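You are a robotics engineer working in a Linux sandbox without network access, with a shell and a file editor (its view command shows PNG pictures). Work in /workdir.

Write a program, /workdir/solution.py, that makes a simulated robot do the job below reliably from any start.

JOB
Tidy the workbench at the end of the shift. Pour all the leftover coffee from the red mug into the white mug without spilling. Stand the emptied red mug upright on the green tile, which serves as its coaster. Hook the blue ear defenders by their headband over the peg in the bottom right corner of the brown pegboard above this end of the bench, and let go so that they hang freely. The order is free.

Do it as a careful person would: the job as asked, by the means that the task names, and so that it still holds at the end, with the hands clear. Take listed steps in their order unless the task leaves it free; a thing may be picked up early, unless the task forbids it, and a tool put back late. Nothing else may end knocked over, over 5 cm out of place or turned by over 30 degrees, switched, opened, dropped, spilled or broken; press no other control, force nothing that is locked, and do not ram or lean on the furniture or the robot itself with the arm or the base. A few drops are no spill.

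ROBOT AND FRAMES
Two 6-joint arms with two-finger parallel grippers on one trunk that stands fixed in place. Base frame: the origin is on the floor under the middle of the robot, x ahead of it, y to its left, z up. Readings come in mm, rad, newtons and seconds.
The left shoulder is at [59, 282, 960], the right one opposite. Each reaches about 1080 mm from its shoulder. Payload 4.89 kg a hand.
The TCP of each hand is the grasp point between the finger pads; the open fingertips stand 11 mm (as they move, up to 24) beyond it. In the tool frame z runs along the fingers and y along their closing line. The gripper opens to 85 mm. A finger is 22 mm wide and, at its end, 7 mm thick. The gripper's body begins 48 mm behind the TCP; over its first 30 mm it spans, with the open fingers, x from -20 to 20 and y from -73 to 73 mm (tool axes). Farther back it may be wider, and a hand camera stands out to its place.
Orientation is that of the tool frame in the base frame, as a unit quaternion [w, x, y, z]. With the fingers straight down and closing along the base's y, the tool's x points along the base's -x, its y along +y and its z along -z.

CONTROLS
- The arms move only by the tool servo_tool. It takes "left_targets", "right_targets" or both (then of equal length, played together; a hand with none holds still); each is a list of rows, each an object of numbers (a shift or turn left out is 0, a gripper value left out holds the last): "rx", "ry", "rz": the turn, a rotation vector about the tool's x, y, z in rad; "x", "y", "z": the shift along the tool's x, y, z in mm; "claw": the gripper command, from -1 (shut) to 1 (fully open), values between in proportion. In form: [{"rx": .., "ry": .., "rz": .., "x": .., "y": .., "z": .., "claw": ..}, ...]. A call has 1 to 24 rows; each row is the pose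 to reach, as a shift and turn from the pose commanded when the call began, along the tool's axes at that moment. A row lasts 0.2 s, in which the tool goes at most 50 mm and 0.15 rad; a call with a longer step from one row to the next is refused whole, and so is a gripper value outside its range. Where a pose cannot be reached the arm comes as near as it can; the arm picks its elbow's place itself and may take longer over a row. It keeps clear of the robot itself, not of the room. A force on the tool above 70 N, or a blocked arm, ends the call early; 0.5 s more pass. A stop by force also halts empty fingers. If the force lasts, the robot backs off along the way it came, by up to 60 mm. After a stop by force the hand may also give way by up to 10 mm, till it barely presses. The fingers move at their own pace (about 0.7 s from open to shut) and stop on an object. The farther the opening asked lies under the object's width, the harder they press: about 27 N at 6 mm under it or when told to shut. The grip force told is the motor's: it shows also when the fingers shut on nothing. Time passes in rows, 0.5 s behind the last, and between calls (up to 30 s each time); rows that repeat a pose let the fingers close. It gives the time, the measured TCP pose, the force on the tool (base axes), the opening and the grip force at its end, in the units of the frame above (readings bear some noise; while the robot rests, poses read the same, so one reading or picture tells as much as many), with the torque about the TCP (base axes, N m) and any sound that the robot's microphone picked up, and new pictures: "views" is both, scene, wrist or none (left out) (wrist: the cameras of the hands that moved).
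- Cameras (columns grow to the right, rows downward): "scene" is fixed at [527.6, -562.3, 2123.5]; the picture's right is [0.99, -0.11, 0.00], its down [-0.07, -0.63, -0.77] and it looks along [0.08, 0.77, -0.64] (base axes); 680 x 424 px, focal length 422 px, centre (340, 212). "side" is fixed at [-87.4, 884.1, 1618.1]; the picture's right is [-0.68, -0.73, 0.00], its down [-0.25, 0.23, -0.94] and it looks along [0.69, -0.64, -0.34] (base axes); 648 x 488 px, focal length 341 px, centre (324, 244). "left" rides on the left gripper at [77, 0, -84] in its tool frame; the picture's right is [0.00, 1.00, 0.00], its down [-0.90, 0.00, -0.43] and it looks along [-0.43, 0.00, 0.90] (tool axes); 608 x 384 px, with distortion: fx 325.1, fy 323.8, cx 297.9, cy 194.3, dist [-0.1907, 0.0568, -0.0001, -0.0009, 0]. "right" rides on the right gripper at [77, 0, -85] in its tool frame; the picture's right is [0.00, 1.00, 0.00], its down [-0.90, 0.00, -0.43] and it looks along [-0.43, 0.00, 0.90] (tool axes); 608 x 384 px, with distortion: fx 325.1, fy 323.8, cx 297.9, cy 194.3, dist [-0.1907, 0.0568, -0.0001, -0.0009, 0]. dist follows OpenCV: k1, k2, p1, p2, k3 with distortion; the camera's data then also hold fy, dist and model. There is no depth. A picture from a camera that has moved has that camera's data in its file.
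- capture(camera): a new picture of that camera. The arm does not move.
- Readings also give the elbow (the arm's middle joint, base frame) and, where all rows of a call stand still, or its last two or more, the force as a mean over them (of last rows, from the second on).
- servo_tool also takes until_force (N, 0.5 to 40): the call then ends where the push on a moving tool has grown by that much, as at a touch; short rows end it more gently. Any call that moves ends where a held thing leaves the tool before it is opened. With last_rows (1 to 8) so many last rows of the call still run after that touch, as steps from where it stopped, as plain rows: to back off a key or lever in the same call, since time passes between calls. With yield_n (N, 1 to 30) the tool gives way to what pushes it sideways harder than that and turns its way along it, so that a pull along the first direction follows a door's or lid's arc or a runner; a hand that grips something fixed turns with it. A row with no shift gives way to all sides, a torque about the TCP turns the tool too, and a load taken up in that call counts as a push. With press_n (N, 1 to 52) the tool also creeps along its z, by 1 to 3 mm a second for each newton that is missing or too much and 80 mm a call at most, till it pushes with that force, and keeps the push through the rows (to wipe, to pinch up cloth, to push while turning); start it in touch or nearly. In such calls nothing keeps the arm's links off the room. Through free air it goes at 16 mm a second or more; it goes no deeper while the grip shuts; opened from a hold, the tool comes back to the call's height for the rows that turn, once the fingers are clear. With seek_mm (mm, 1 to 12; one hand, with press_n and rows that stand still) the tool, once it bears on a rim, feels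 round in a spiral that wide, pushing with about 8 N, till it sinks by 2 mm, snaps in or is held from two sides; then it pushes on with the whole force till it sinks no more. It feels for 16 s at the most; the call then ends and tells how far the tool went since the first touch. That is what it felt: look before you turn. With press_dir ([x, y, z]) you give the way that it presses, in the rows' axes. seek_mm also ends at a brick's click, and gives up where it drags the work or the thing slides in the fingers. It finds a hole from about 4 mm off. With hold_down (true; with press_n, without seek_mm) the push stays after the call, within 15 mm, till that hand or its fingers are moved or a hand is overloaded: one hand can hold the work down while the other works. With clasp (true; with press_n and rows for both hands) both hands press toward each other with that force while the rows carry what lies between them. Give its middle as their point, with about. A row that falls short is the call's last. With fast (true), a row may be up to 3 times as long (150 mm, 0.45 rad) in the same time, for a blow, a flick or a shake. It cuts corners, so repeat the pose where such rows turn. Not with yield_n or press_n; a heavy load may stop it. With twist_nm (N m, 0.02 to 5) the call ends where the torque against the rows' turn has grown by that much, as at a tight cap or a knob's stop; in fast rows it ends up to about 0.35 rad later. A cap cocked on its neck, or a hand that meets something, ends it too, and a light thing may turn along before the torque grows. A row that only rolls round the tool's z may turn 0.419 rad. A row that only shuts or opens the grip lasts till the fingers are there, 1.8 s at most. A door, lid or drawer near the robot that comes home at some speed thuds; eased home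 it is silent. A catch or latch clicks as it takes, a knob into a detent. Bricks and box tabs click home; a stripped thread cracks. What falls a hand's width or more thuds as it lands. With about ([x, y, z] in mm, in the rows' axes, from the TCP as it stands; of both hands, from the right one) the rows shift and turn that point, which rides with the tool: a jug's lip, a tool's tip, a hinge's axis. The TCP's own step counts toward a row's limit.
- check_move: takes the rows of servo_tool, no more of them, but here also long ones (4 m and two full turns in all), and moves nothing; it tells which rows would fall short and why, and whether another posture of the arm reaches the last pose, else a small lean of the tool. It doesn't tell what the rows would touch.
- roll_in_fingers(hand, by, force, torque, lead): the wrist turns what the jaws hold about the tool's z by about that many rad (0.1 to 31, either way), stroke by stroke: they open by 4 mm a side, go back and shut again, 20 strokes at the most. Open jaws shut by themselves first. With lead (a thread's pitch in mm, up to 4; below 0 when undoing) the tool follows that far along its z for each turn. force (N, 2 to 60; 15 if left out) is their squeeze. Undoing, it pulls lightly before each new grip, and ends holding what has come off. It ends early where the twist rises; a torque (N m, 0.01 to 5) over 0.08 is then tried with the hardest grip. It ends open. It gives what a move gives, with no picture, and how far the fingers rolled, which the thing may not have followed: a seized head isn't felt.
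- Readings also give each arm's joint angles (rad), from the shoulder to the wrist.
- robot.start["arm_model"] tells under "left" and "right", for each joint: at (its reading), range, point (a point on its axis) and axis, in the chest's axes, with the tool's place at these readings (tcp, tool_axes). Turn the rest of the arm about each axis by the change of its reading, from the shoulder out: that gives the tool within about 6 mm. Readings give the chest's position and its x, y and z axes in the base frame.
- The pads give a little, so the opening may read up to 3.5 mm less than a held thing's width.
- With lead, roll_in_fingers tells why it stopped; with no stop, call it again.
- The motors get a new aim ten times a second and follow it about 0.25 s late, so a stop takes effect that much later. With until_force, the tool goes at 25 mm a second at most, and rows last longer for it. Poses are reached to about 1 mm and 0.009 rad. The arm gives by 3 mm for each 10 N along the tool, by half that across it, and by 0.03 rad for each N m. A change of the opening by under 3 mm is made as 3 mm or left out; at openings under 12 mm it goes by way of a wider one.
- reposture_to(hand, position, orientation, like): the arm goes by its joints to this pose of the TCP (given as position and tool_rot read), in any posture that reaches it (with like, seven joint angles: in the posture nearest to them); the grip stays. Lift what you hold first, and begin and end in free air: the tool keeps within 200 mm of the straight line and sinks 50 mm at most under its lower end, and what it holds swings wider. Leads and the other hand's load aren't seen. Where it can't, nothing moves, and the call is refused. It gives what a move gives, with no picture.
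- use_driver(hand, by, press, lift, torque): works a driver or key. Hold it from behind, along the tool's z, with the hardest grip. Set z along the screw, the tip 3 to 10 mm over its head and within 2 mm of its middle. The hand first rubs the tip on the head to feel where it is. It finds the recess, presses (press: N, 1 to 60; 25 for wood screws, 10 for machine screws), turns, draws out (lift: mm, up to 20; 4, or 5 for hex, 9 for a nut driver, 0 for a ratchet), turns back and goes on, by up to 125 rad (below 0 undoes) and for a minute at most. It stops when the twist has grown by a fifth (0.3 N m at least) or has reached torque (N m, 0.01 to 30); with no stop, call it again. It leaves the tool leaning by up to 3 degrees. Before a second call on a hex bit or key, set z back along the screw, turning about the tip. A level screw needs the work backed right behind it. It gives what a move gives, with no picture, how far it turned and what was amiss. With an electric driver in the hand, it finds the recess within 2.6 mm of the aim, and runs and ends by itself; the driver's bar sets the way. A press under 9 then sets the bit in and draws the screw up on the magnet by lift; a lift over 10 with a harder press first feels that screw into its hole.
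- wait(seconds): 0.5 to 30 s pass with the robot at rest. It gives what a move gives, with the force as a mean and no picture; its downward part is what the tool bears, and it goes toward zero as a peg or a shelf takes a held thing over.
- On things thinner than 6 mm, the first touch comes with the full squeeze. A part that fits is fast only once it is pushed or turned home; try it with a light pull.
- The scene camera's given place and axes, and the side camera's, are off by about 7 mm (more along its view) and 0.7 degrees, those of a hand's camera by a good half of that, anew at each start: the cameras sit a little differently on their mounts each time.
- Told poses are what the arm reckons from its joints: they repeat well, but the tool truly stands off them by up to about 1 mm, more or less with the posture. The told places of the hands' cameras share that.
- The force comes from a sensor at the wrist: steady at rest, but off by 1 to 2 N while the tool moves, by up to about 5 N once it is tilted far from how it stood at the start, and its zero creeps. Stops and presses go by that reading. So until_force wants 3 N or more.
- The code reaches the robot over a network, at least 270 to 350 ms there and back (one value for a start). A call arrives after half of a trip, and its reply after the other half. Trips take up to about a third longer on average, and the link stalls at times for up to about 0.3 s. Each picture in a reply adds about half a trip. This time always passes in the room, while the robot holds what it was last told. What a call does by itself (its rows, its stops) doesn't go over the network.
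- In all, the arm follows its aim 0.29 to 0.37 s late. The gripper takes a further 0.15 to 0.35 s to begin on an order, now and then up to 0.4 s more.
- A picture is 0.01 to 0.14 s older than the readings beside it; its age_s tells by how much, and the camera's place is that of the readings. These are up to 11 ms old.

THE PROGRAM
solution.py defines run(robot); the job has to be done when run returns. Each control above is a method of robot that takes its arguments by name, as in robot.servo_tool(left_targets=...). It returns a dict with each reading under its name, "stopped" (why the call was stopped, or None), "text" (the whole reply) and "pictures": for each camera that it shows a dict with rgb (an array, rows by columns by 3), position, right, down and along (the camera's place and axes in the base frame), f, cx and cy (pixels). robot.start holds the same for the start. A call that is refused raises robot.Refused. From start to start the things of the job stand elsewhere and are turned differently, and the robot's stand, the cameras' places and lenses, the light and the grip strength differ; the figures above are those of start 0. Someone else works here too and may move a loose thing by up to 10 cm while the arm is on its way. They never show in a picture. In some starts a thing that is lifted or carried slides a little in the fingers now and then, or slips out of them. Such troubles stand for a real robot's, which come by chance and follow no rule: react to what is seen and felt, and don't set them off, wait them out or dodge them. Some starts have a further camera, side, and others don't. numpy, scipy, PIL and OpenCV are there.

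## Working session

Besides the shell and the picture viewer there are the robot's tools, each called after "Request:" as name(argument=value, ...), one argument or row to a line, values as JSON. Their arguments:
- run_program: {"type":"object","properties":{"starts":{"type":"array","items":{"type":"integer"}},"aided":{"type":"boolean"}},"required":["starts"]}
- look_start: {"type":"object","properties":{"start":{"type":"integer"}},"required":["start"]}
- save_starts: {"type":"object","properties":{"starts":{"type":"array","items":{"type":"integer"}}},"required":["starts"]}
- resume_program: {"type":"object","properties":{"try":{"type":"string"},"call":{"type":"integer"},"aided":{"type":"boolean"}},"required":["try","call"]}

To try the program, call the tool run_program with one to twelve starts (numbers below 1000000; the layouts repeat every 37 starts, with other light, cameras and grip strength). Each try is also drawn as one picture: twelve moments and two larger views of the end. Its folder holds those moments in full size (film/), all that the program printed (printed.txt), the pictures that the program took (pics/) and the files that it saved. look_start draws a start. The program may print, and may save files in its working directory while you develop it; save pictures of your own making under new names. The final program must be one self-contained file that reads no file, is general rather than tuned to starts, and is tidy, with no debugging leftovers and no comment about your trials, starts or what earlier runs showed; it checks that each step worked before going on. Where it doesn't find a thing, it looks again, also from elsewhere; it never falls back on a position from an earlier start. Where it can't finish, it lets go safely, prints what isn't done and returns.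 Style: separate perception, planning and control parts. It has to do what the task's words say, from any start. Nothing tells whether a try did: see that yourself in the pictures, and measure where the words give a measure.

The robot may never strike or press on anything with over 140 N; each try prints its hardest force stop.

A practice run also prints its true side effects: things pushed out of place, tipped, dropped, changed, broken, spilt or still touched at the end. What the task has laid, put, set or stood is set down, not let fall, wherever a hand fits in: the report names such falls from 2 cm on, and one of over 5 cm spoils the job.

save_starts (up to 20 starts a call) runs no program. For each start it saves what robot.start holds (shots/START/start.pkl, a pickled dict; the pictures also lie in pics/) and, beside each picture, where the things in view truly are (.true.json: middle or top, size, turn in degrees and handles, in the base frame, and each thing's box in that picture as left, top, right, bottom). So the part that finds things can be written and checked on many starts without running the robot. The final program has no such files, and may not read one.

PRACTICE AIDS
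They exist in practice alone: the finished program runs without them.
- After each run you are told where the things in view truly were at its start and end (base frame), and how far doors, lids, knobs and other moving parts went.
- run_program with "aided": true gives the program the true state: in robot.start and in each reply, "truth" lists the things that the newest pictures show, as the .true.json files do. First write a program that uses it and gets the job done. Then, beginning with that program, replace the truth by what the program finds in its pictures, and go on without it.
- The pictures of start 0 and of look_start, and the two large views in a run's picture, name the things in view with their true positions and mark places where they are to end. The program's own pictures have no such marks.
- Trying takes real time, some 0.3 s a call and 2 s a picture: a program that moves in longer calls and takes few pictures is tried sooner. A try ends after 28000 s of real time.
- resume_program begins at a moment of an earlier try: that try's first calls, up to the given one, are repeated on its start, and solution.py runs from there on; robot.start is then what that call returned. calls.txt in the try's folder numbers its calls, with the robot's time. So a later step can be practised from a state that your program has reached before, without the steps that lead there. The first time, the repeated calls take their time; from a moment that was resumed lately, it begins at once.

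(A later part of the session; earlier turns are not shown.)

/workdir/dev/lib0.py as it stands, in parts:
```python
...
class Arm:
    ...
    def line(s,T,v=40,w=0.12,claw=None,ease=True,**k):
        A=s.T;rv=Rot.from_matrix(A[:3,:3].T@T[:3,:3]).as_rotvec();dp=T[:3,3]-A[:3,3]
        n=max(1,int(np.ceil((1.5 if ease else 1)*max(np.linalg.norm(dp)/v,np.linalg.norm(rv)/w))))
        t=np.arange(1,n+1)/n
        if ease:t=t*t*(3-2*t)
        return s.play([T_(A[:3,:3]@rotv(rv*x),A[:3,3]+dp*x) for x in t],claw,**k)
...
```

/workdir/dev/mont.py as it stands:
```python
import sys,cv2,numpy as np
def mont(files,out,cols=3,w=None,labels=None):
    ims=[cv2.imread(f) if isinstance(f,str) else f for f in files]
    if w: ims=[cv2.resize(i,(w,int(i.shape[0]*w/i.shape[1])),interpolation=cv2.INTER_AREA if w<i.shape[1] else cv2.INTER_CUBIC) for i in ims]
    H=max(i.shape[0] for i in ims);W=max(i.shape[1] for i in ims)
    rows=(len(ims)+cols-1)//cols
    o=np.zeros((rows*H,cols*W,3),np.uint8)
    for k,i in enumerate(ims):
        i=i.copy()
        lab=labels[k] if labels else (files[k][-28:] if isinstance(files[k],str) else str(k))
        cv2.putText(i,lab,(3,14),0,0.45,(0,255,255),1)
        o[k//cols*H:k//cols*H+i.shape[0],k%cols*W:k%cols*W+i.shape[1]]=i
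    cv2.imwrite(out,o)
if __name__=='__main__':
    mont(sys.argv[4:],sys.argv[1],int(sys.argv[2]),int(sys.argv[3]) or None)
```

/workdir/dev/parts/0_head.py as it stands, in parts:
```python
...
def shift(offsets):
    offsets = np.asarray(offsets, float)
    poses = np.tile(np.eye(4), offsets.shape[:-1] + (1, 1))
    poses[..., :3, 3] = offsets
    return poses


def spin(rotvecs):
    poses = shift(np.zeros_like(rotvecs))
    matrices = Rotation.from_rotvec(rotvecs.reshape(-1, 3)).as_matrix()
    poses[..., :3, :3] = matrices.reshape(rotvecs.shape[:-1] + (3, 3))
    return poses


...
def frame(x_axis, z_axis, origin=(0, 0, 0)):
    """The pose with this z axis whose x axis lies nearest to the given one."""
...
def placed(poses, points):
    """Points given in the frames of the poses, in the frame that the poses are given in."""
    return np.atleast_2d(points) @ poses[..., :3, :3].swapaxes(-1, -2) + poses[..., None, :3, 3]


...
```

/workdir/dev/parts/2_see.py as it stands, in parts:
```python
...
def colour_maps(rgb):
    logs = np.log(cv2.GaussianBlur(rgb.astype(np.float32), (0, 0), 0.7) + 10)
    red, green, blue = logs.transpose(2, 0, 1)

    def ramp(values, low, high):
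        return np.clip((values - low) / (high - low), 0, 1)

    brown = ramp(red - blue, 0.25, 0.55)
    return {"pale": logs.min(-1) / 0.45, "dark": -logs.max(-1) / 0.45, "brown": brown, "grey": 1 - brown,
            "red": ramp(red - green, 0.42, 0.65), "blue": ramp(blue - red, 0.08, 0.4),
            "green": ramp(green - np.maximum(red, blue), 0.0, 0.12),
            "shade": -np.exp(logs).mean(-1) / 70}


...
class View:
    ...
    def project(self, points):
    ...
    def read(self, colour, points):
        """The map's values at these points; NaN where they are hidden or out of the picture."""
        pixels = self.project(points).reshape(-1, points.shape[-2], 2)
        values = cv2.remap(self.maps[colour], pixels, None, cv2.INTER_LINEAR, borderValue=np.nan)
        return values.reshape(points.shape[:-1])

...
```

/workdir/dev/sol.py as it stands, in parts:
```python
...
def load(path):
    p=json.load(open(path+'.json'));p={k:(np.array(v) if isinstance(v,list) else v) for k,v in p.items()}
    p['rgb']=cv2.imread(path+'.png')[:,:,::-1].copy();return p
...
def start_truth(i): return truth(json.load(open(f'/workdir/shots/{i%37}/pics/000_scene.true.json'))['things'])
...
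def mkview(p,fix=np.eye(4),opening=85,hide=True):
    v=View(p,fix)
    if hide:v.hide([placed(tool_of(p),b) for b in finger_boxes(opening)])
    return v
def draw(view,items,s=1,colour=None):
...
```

View /tmp/m1.png

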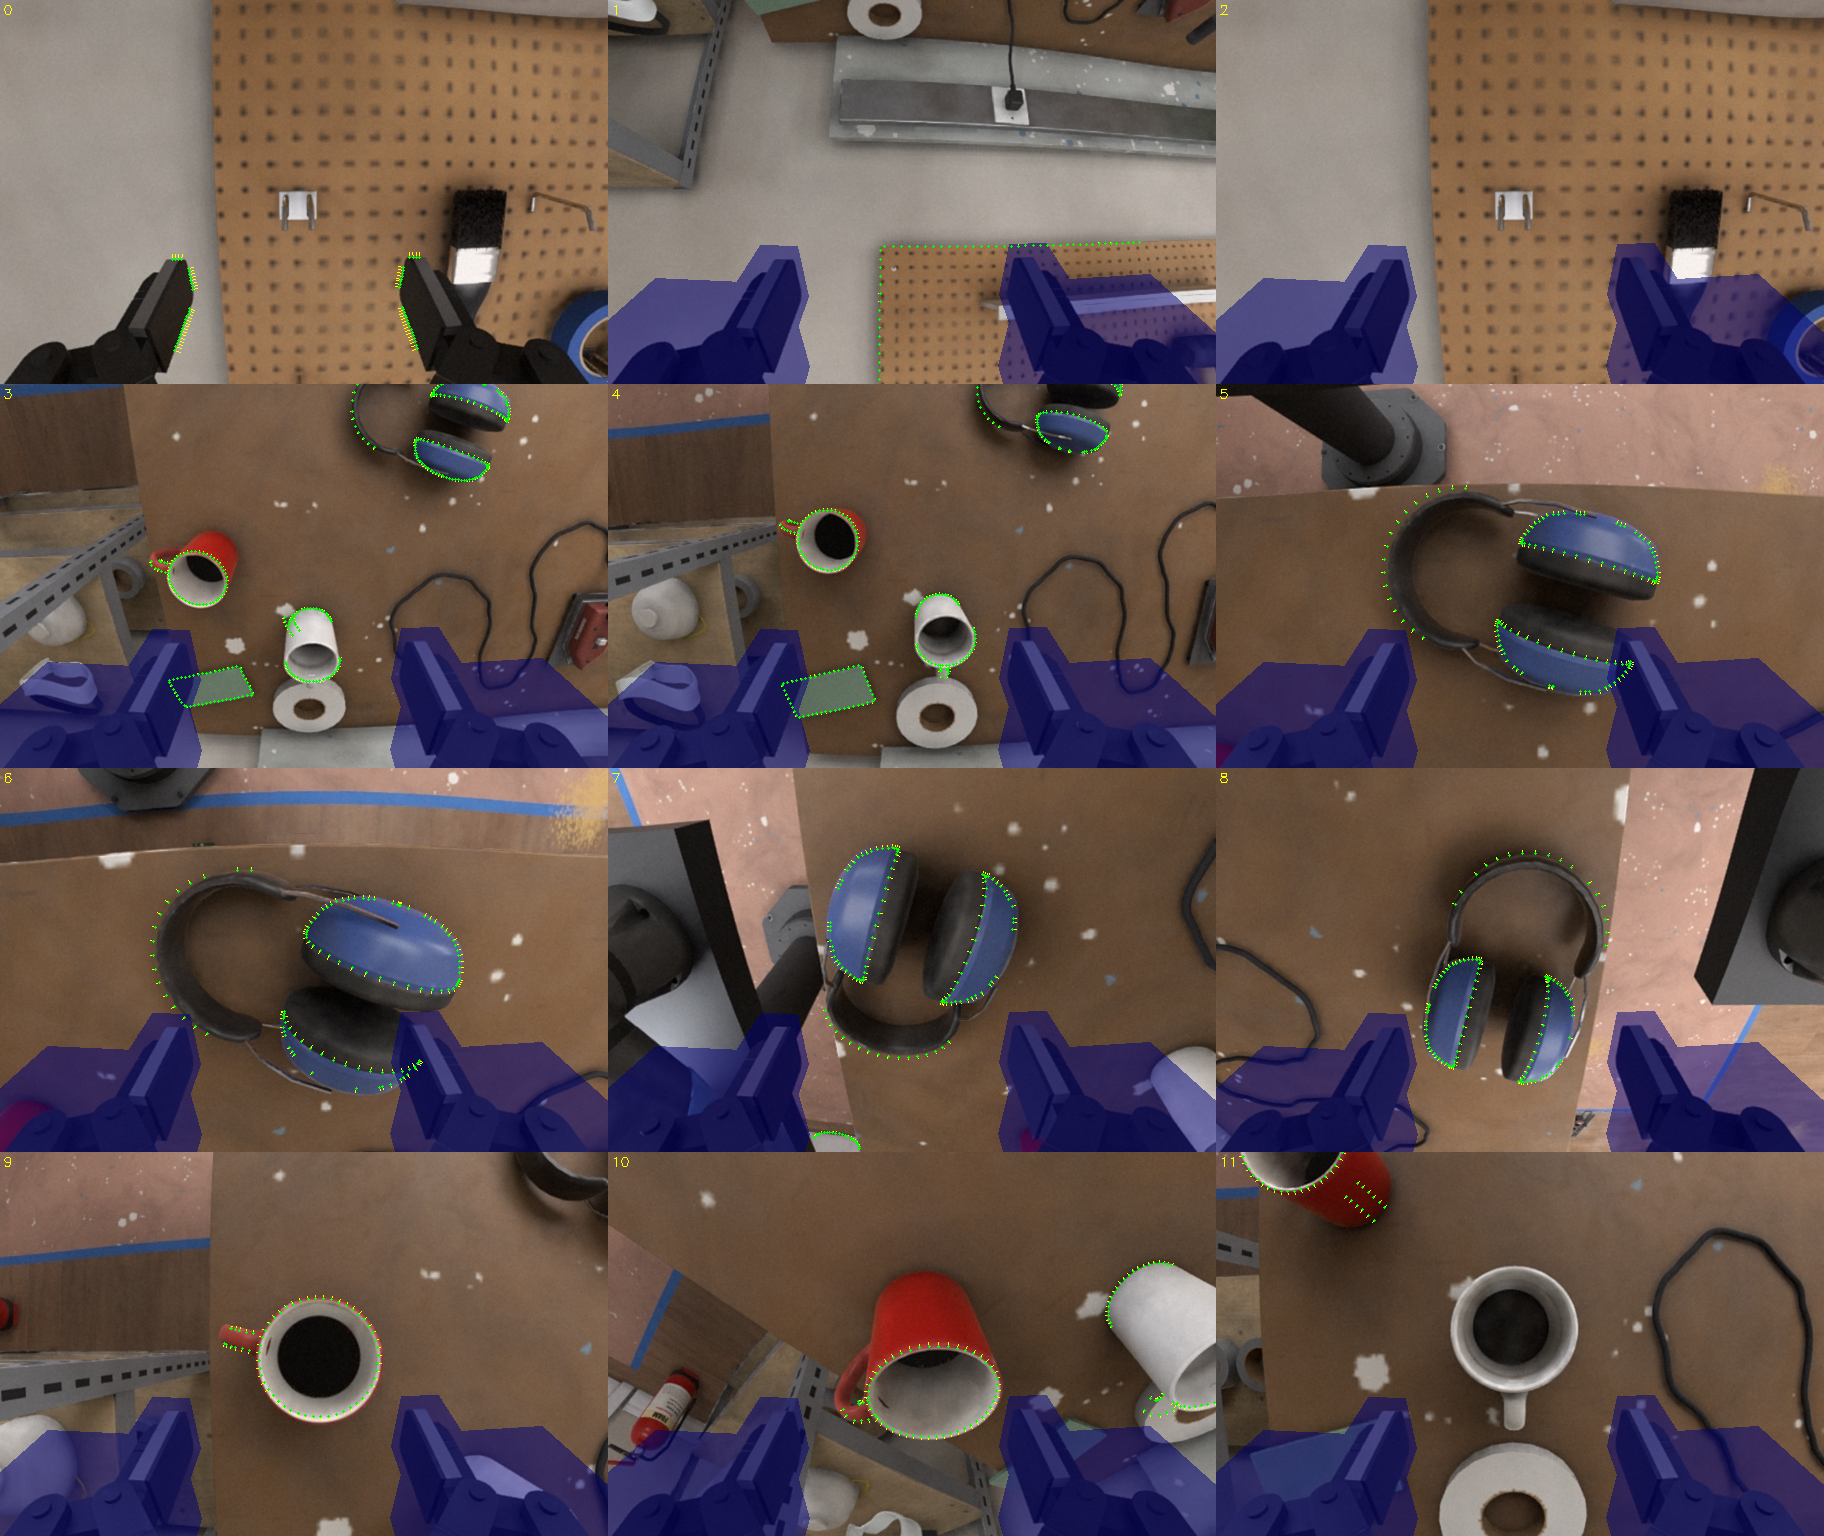

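```bash
cd /workdir; cat > /tmp/a.py <<'E'
import sys;sys.path.insert(0,'/workdir/dev')
from sol import *
L=lambda r,n:load(f'runs/{r}_start0/pics/{n:03d}_left')
x=np.load('dev/fix0.npy');fix=shift(x[:3])@spin(x[3:])
th,peg,room=start_truth(0)
def ortho(v,T,w,h,s):
    j,i=np.meshgrid(np.arange(w*s)/s-w/2,np.arange(h*s)/s-h/2);P=placed(T,np.stack([j,i,0*j],-1).reshape(-1,3)).reshape(h*s,w*s,3)
    o=cv2.remap(v.picture['rgb'][:,:,::-1].copy(),v.project(P),None,cv2.INTER_CUBIC)
    for k in range(-80,81,10):
        cv2.line(o,(int((w/2+k)*s),h*s//2-3),(int((w/2+k)*s),h*s//2+3),(0,255,0));cv2.line(o,(w*s//2-3,int((h/2+k)*s)),(w*s//2+3,int((h/2+k)*s)),(0,255,0))
    return o
ims=[]
for r,n,k in(('004',20,RED),('004',22,RED),('004',25,WHITE),('006',120,WHITE)):
    v=mkview(L(r,n),fix);o=ortho(v,th[k]@shift(95*Z),160,120,3);cv2.circle(o,(240,180),117,(255,0,0));ims.append(o)
    rr=np.arange(32,44.);print(n,[np.nanmean(v.read('pale',placed(th[k],q*RING+95*Z))).round(2) for q in rr])
for n in(35,42,37,40):
    v=mkview(L('004',n),fix);ims.append(ortho(v,peg@frame(-Y,X),160,120,3))
    if n in(35,42):ims.append(draw(v,[(PLATE,peg)],colour='grey')[:360,60:540])
for r,n,k in(('004',22,RED),('006',63,RED)):
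    v=mkview(L(r,n),fix);ims.append(ortho(v,th[k]@shift([30,0,50])@frame(X,Y),160,120,3))
mont(ims,'/tmp/m1.png',4)
E
OMP_NUM_THREADS=1 python3 /tmp/a.py | sed 's/np.float32//g'
```

```text
20 [(10.95), (11.02), (11.06), (11.17), (11.26), (11.11), (10.77), (10.24), (9.58), (9.14), (9.02), (9.03)]
22 [(9.79), (9.85), (10.1), (10.57), (10.73), (10.54), (10.29), (9.94), (9.45), (8.98), (8.59), (8.45)]
25 [(10.27), (10.53), (10.73), (10.93), (11.22), (11.56), (11.67), (11.23), (10.41), (9.67), (9.23), (9.16)]
120 [(9.94), (10.14), (10.35), (10.58), (10.9), (11.22), (11.32), (10.9), (10.2), (9.58), (9.2), (9.12)]
```

View /tmp/m1.png

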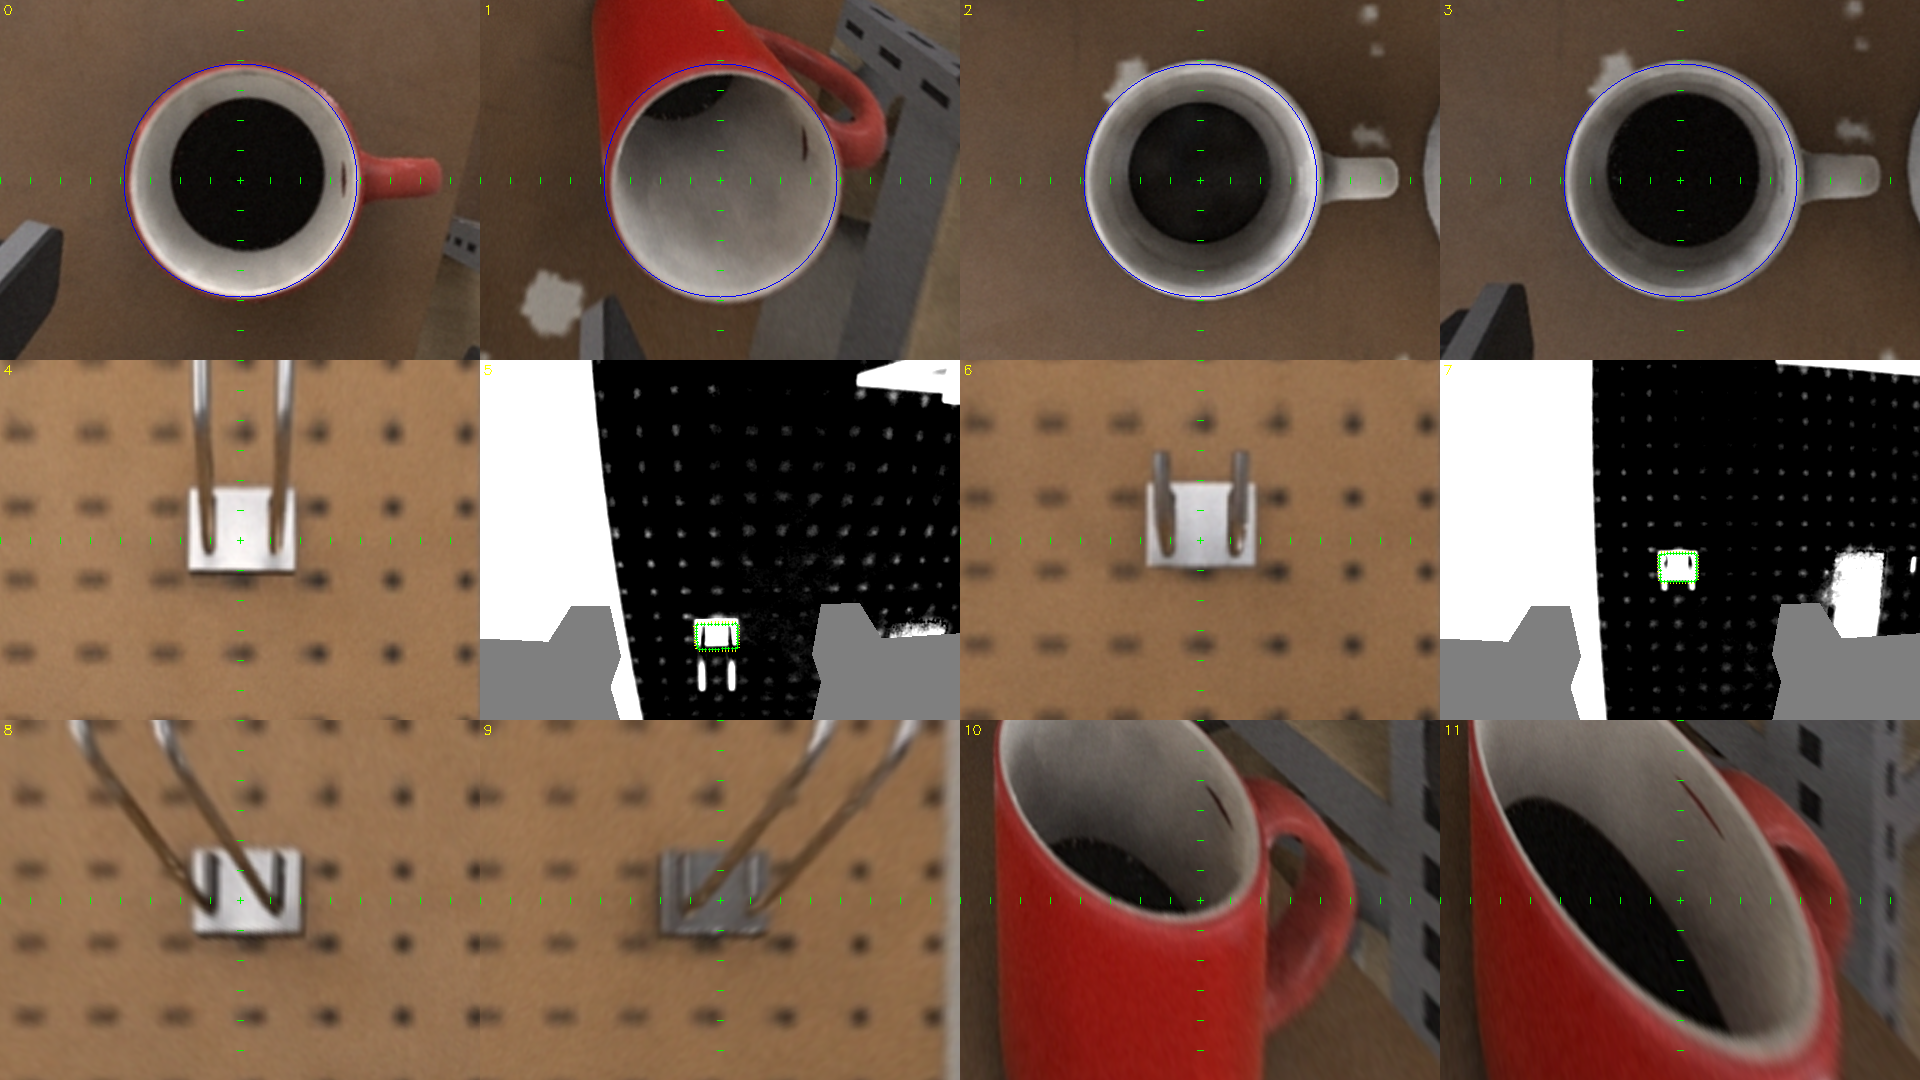

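```bash
cd /workdir; ls; ls dev dev/parts runs; cat dev/parts/0_head.py dev/parts/1_shapes.py
```

```text
dev
pics
runs
shots
solution.py
start0
dev:
ba.py
chk.py
e1.py
e2.py
e3.py
e4.py
e5.py
fix0.npy
geo.py
lib0.py
mont.py
parts
plantest.py
sol.py
tab.py

dev/parts:
0_head.py
1_shapes.py
2_see.py
3_plan.py

runs:
003_start0
004_start0
005_start0
006_start0
007_start0
008_start0
008_start1
"""Tidy the workbench: hang up the ear defenders, pour the coffee, stand the red mug on its tile.

The parts, in order: geometry, shapes of the robot and the things, perception, planning, control
and the job itself. Lengths are in mm and angles in degrees, except joint angles and rotation
vectors (rad). A pose is a 4 x 4 matrix, in the base frame unless said otherwise.
"""
from collections import namedtuple
from itertools import product

import cv2
import numpy as np
from numpy.linalg import inv, norm
from scipy.spatial.transform import Rotation, Slerp


class Setback(Exception):
    """A step did not work out; it may be tried again."""


# ======================================================================================
# Geometry
# ======================================================================================

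X, Y, Z = np.eye(3)


def unit(vectors):
    return vectors / (norm(vectors, axis=-1, keepdims=True) + 1e-12)


def dot(a, b):
    return (a * b).sum(-1)


def outward(degrees):
    """Level unit vectors with these headings."""
    angle = np.radians(degrees)
    return np.stack([np.cos(angle), np.sin(angle), np.zeros_like(angle)], -1)


def heading(vectors):
    return np.degrees(np.arctan2(vectors[..., 1], vectors[..., 0]))


def wrapped(degrees):
    return (degrees + 180) % 360 - 180


def shift(offsets):
    offsets = np.asarray(offsets, float)
    poses = np.tile(np.eye(4), offsets.shape[:-1] + (1, 1))
    poses[..., :3, 3] = offsets
    return poses


def spin(rotvecs):
    poses = shift(np.zeros_like(rotvecs))
    matrices = Rotation.from_rotvec(rotvecs.reshape(-1, 3)).as_matrix()
    poses[..., :3, :3] = matrices.reshape(rotvecs.shape[:-1] + (3, 3))
    return poses


def turn(axis, degrees):
    return spin(np.radians(degrees)[..., None] * axis)


def frame(x_axis, z_axis, origin=(0, 0, 0)):
    """The pose with this z axis whose x axis lies nearest to the given one."""
    z_axis = unit(np.asarray(z_axis, float))
    y_axis = unit(np.cross(z_axis, x_axis))
    poses = shift(np.zeros_like(y_axis) + origin)
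    poses[..., :3, 0], poses[..., :3, 1], poses[..., :3, 2] = np.cross(y_axis, z_axis), y_axis, z_axis
    return poses


def placed(poses, points):
    """Points given in the frames of the poses, in the frame that the poses are given in."""
    return np.atleast_2d(points) @ poses[..., :3, :3].swapaxes(-1, -2) + poses[..., None, :3, 3]


def spot(poses):
    return poses[..., :3, 3]


def rotvec(poses):
    return Rotation.from_matrix(poses[..., :3, :3]).as_rotvec()


def apart(a, b):
    """Distance and angle between poses."""
    return norm(spot(a) - spot(b), axis=-1), np.degrees(norm(rotvec(inv(a) @ b), axis=-1))


def between(a, b, shares):
    """Poses on the straight way from a to b."""
    poses = a @ spin(shares[:, None] * rotvec(inv(a) @ b))
    poses[:, :3, 3] = spot(a) + shares[:, None] * (spot(b) - spot(a))
    return poses


def corners(low, high):
    return np.array(list(product(*zip(low, high))), float)


# ======================================================================================
# Shapes of the robot, the workplace and the things
# ======================================================================================

RED, WHITE, TILE, DEFENDERS = "red mug", "white mug", "green tile", "ear defenders"

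# A mug's frame: origin in the middle of its foot, x toward the handle, z up.
MUG_RADIUS, MUG_HEIGHT = 39.0, 95.0
# The tile's frame: origin in the middle of its underside, x along its length.
TILE_SIZE = np.array([150.0, 75.0, 8.0])
# The ear defenders' frame: origin between the cups, x from cup to cup, y toward the headband.
CUP_AXES = np.array([49.0, 41.0])       # half length and half width of a cup
CUP_MIDDLE = 35.5                       # from the origin to the middle of a cup
CUP_THICKNESS = 51.0
BAND_APEX, BAND_RADIUS = 137.0, 51.0    # of the headband's inner face
BAND_DROOP = 9.5                        # slope toward the headband where they lie flat
# The peg's frame: origin on the board at the height of the prongs, x into the wall, z up.
PLATE_SIZE = np.array([35.0, 27.0])     # the peg's back plate
PRONG_DROP = 7.0                        # from the plate's middle down to the top of the prongs
PRONG_REACH, PRONG_TIP = 52.0, 20.0     # how far the prongs stand out and their tips stand up

# The room's frame: origin on the floor under the pegboard's bottom right corner, x into the wall.
BENCH_TOP = 860.0
BENCH_AREA = np.array([[-700.0, -265.0], [0.0, 430.0]])     # the end of the bench that is tidied
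FURNITURE = np.array([                                      # low and high corners
    [[0, -3000, 0], [300, 3000, 3000]],                     # wall and pegboard
    [[-690, -255, 0], [0, 3000, BENCH_TOP]],                # bench
    [[-45, -105, 0], [0, 3000, 1100]],                      # cable trunking
    [[-75, 210, 0], [0, 290, 1065]],                        # socket
    [[-95, 172, 1395], [0, 3000, 1432]],                    # ledge on the pegboard
    [[-70, 215, 1432], [0, 3000, 3000]],                    # tools on the pegboard
    [[-420, -3000, 0], [0, -370, 1205]],                    # rack
    [[-420, -3000, 0], [0, -620, 3000]],                    # what stands on and hangs over it
    [[-380, 440, 0], [-130, 660, 1010]],                    # the next work place
    [[-640, 720, 0], [0, 3000, 1700]],                      # machines
], float)
PEG_SPACE = np.array([[[-55, 40, 1580], [0, 120, 1640]]], float)
BENCH_CLUTTER = np.array([[[-690, -255, 0], [0, 3000, BENCH_TOP + MUG_HEIGHT - 10]]], float)
TRUNK = np.array([[[-200, -560, 0], [145, 560, 810]], [[-150, -90, 0], [70, 90, 1900]]], float)

# The hand camera's frame in the tool frame: x to the picture's right, y down, z along the view.
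CAMERA_MOUNT = frame(Y, [-0.43, 0, 0.9028], [76.7, 0, -84.7])
FULL_OPENING = 85.0


def balls(radius, centres):
    centres = np.reshape(centres, (-1, 3))
    return np.c_[centres, np.full(len(centres), radius)]


def placed_balls(poses, shape):
    centres = placed(poses, shape[:, :3])
    return np.concatenate([centres, np.zeros_like(centres[..., :1]) + shape[:, 3:]], -1)


def hand_balls(opening):
    """Balls (x, y, z, radius) that cover the gripper and its camera, in the tool frame."""
    half = opening / 2
    finger = np.vstack([balls(11, [[0, half + 4, 8], [0, half + 6, -10]]),
                        balls(17, [0, half + 14, -28]), balls(22, [0, half / 2 + 31, -52])])
    return np.vstack([finger, finger * [1, -1, 1, 1], balls(43, [[0, 0, -92], [0, 0, -135]]),
                      balls(32, [85, 0, -96]), balls(24, [[55, 0, -112], [-48, 0, -96]])])


MUG_BALLS = np.vstack([
    balls(39, [40 * Z, 56 * Z]),
    balls(11, 30 * outward(np.arange(0, 360, 30)) + 85 * Z),
    balls(11, 28 * outward(np.arange(0, 360, 45)) + 11 * Z),
    balls(10, [[50, 0, 77], [63, 0, 71], [69, 0, 57], [67, 0, 42], [59, 0, 29], [48, 0, 21]])])
BAND_ARC = outward(np.linspace(-10, 190, 9)) * (BAND_RADIUS + 3) + (BAND_APEX - BAND_RADIUS) * Y
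DEFENDER_BALLS = np.vstack([
    balls(41, [[x, y, 0] for x in (-22, 22) for y in (-10, 10)]),
    balls(20, [[x, y, z] for x in (-42, 42) for y, z in ((-27, 0), (27, 0), (0, -20), (0, 20))]),
    balls(18, BAND_ARC)])
SOLIDS = {RED: MUG_BALLS, WHITE: MUG_BALLS, DEFENDERS: DEFENDER_BALLS}

# A thing in the hand; grasp is the tool's pose in the thing's frame.
Load = namedtuple("Load", "name grasp")


def resting(name, x, y, yaw):
    """The pose of a thing that stands or lies on the bench."""
    pose = shift([x, y, BENCH_TOP]) @ turn(Z, yaw)
    return pose @ shift(CUP_AXES[1] * Z) @ turn(X, -BAND_DROOP) if name == DEFENDERS else pose
```

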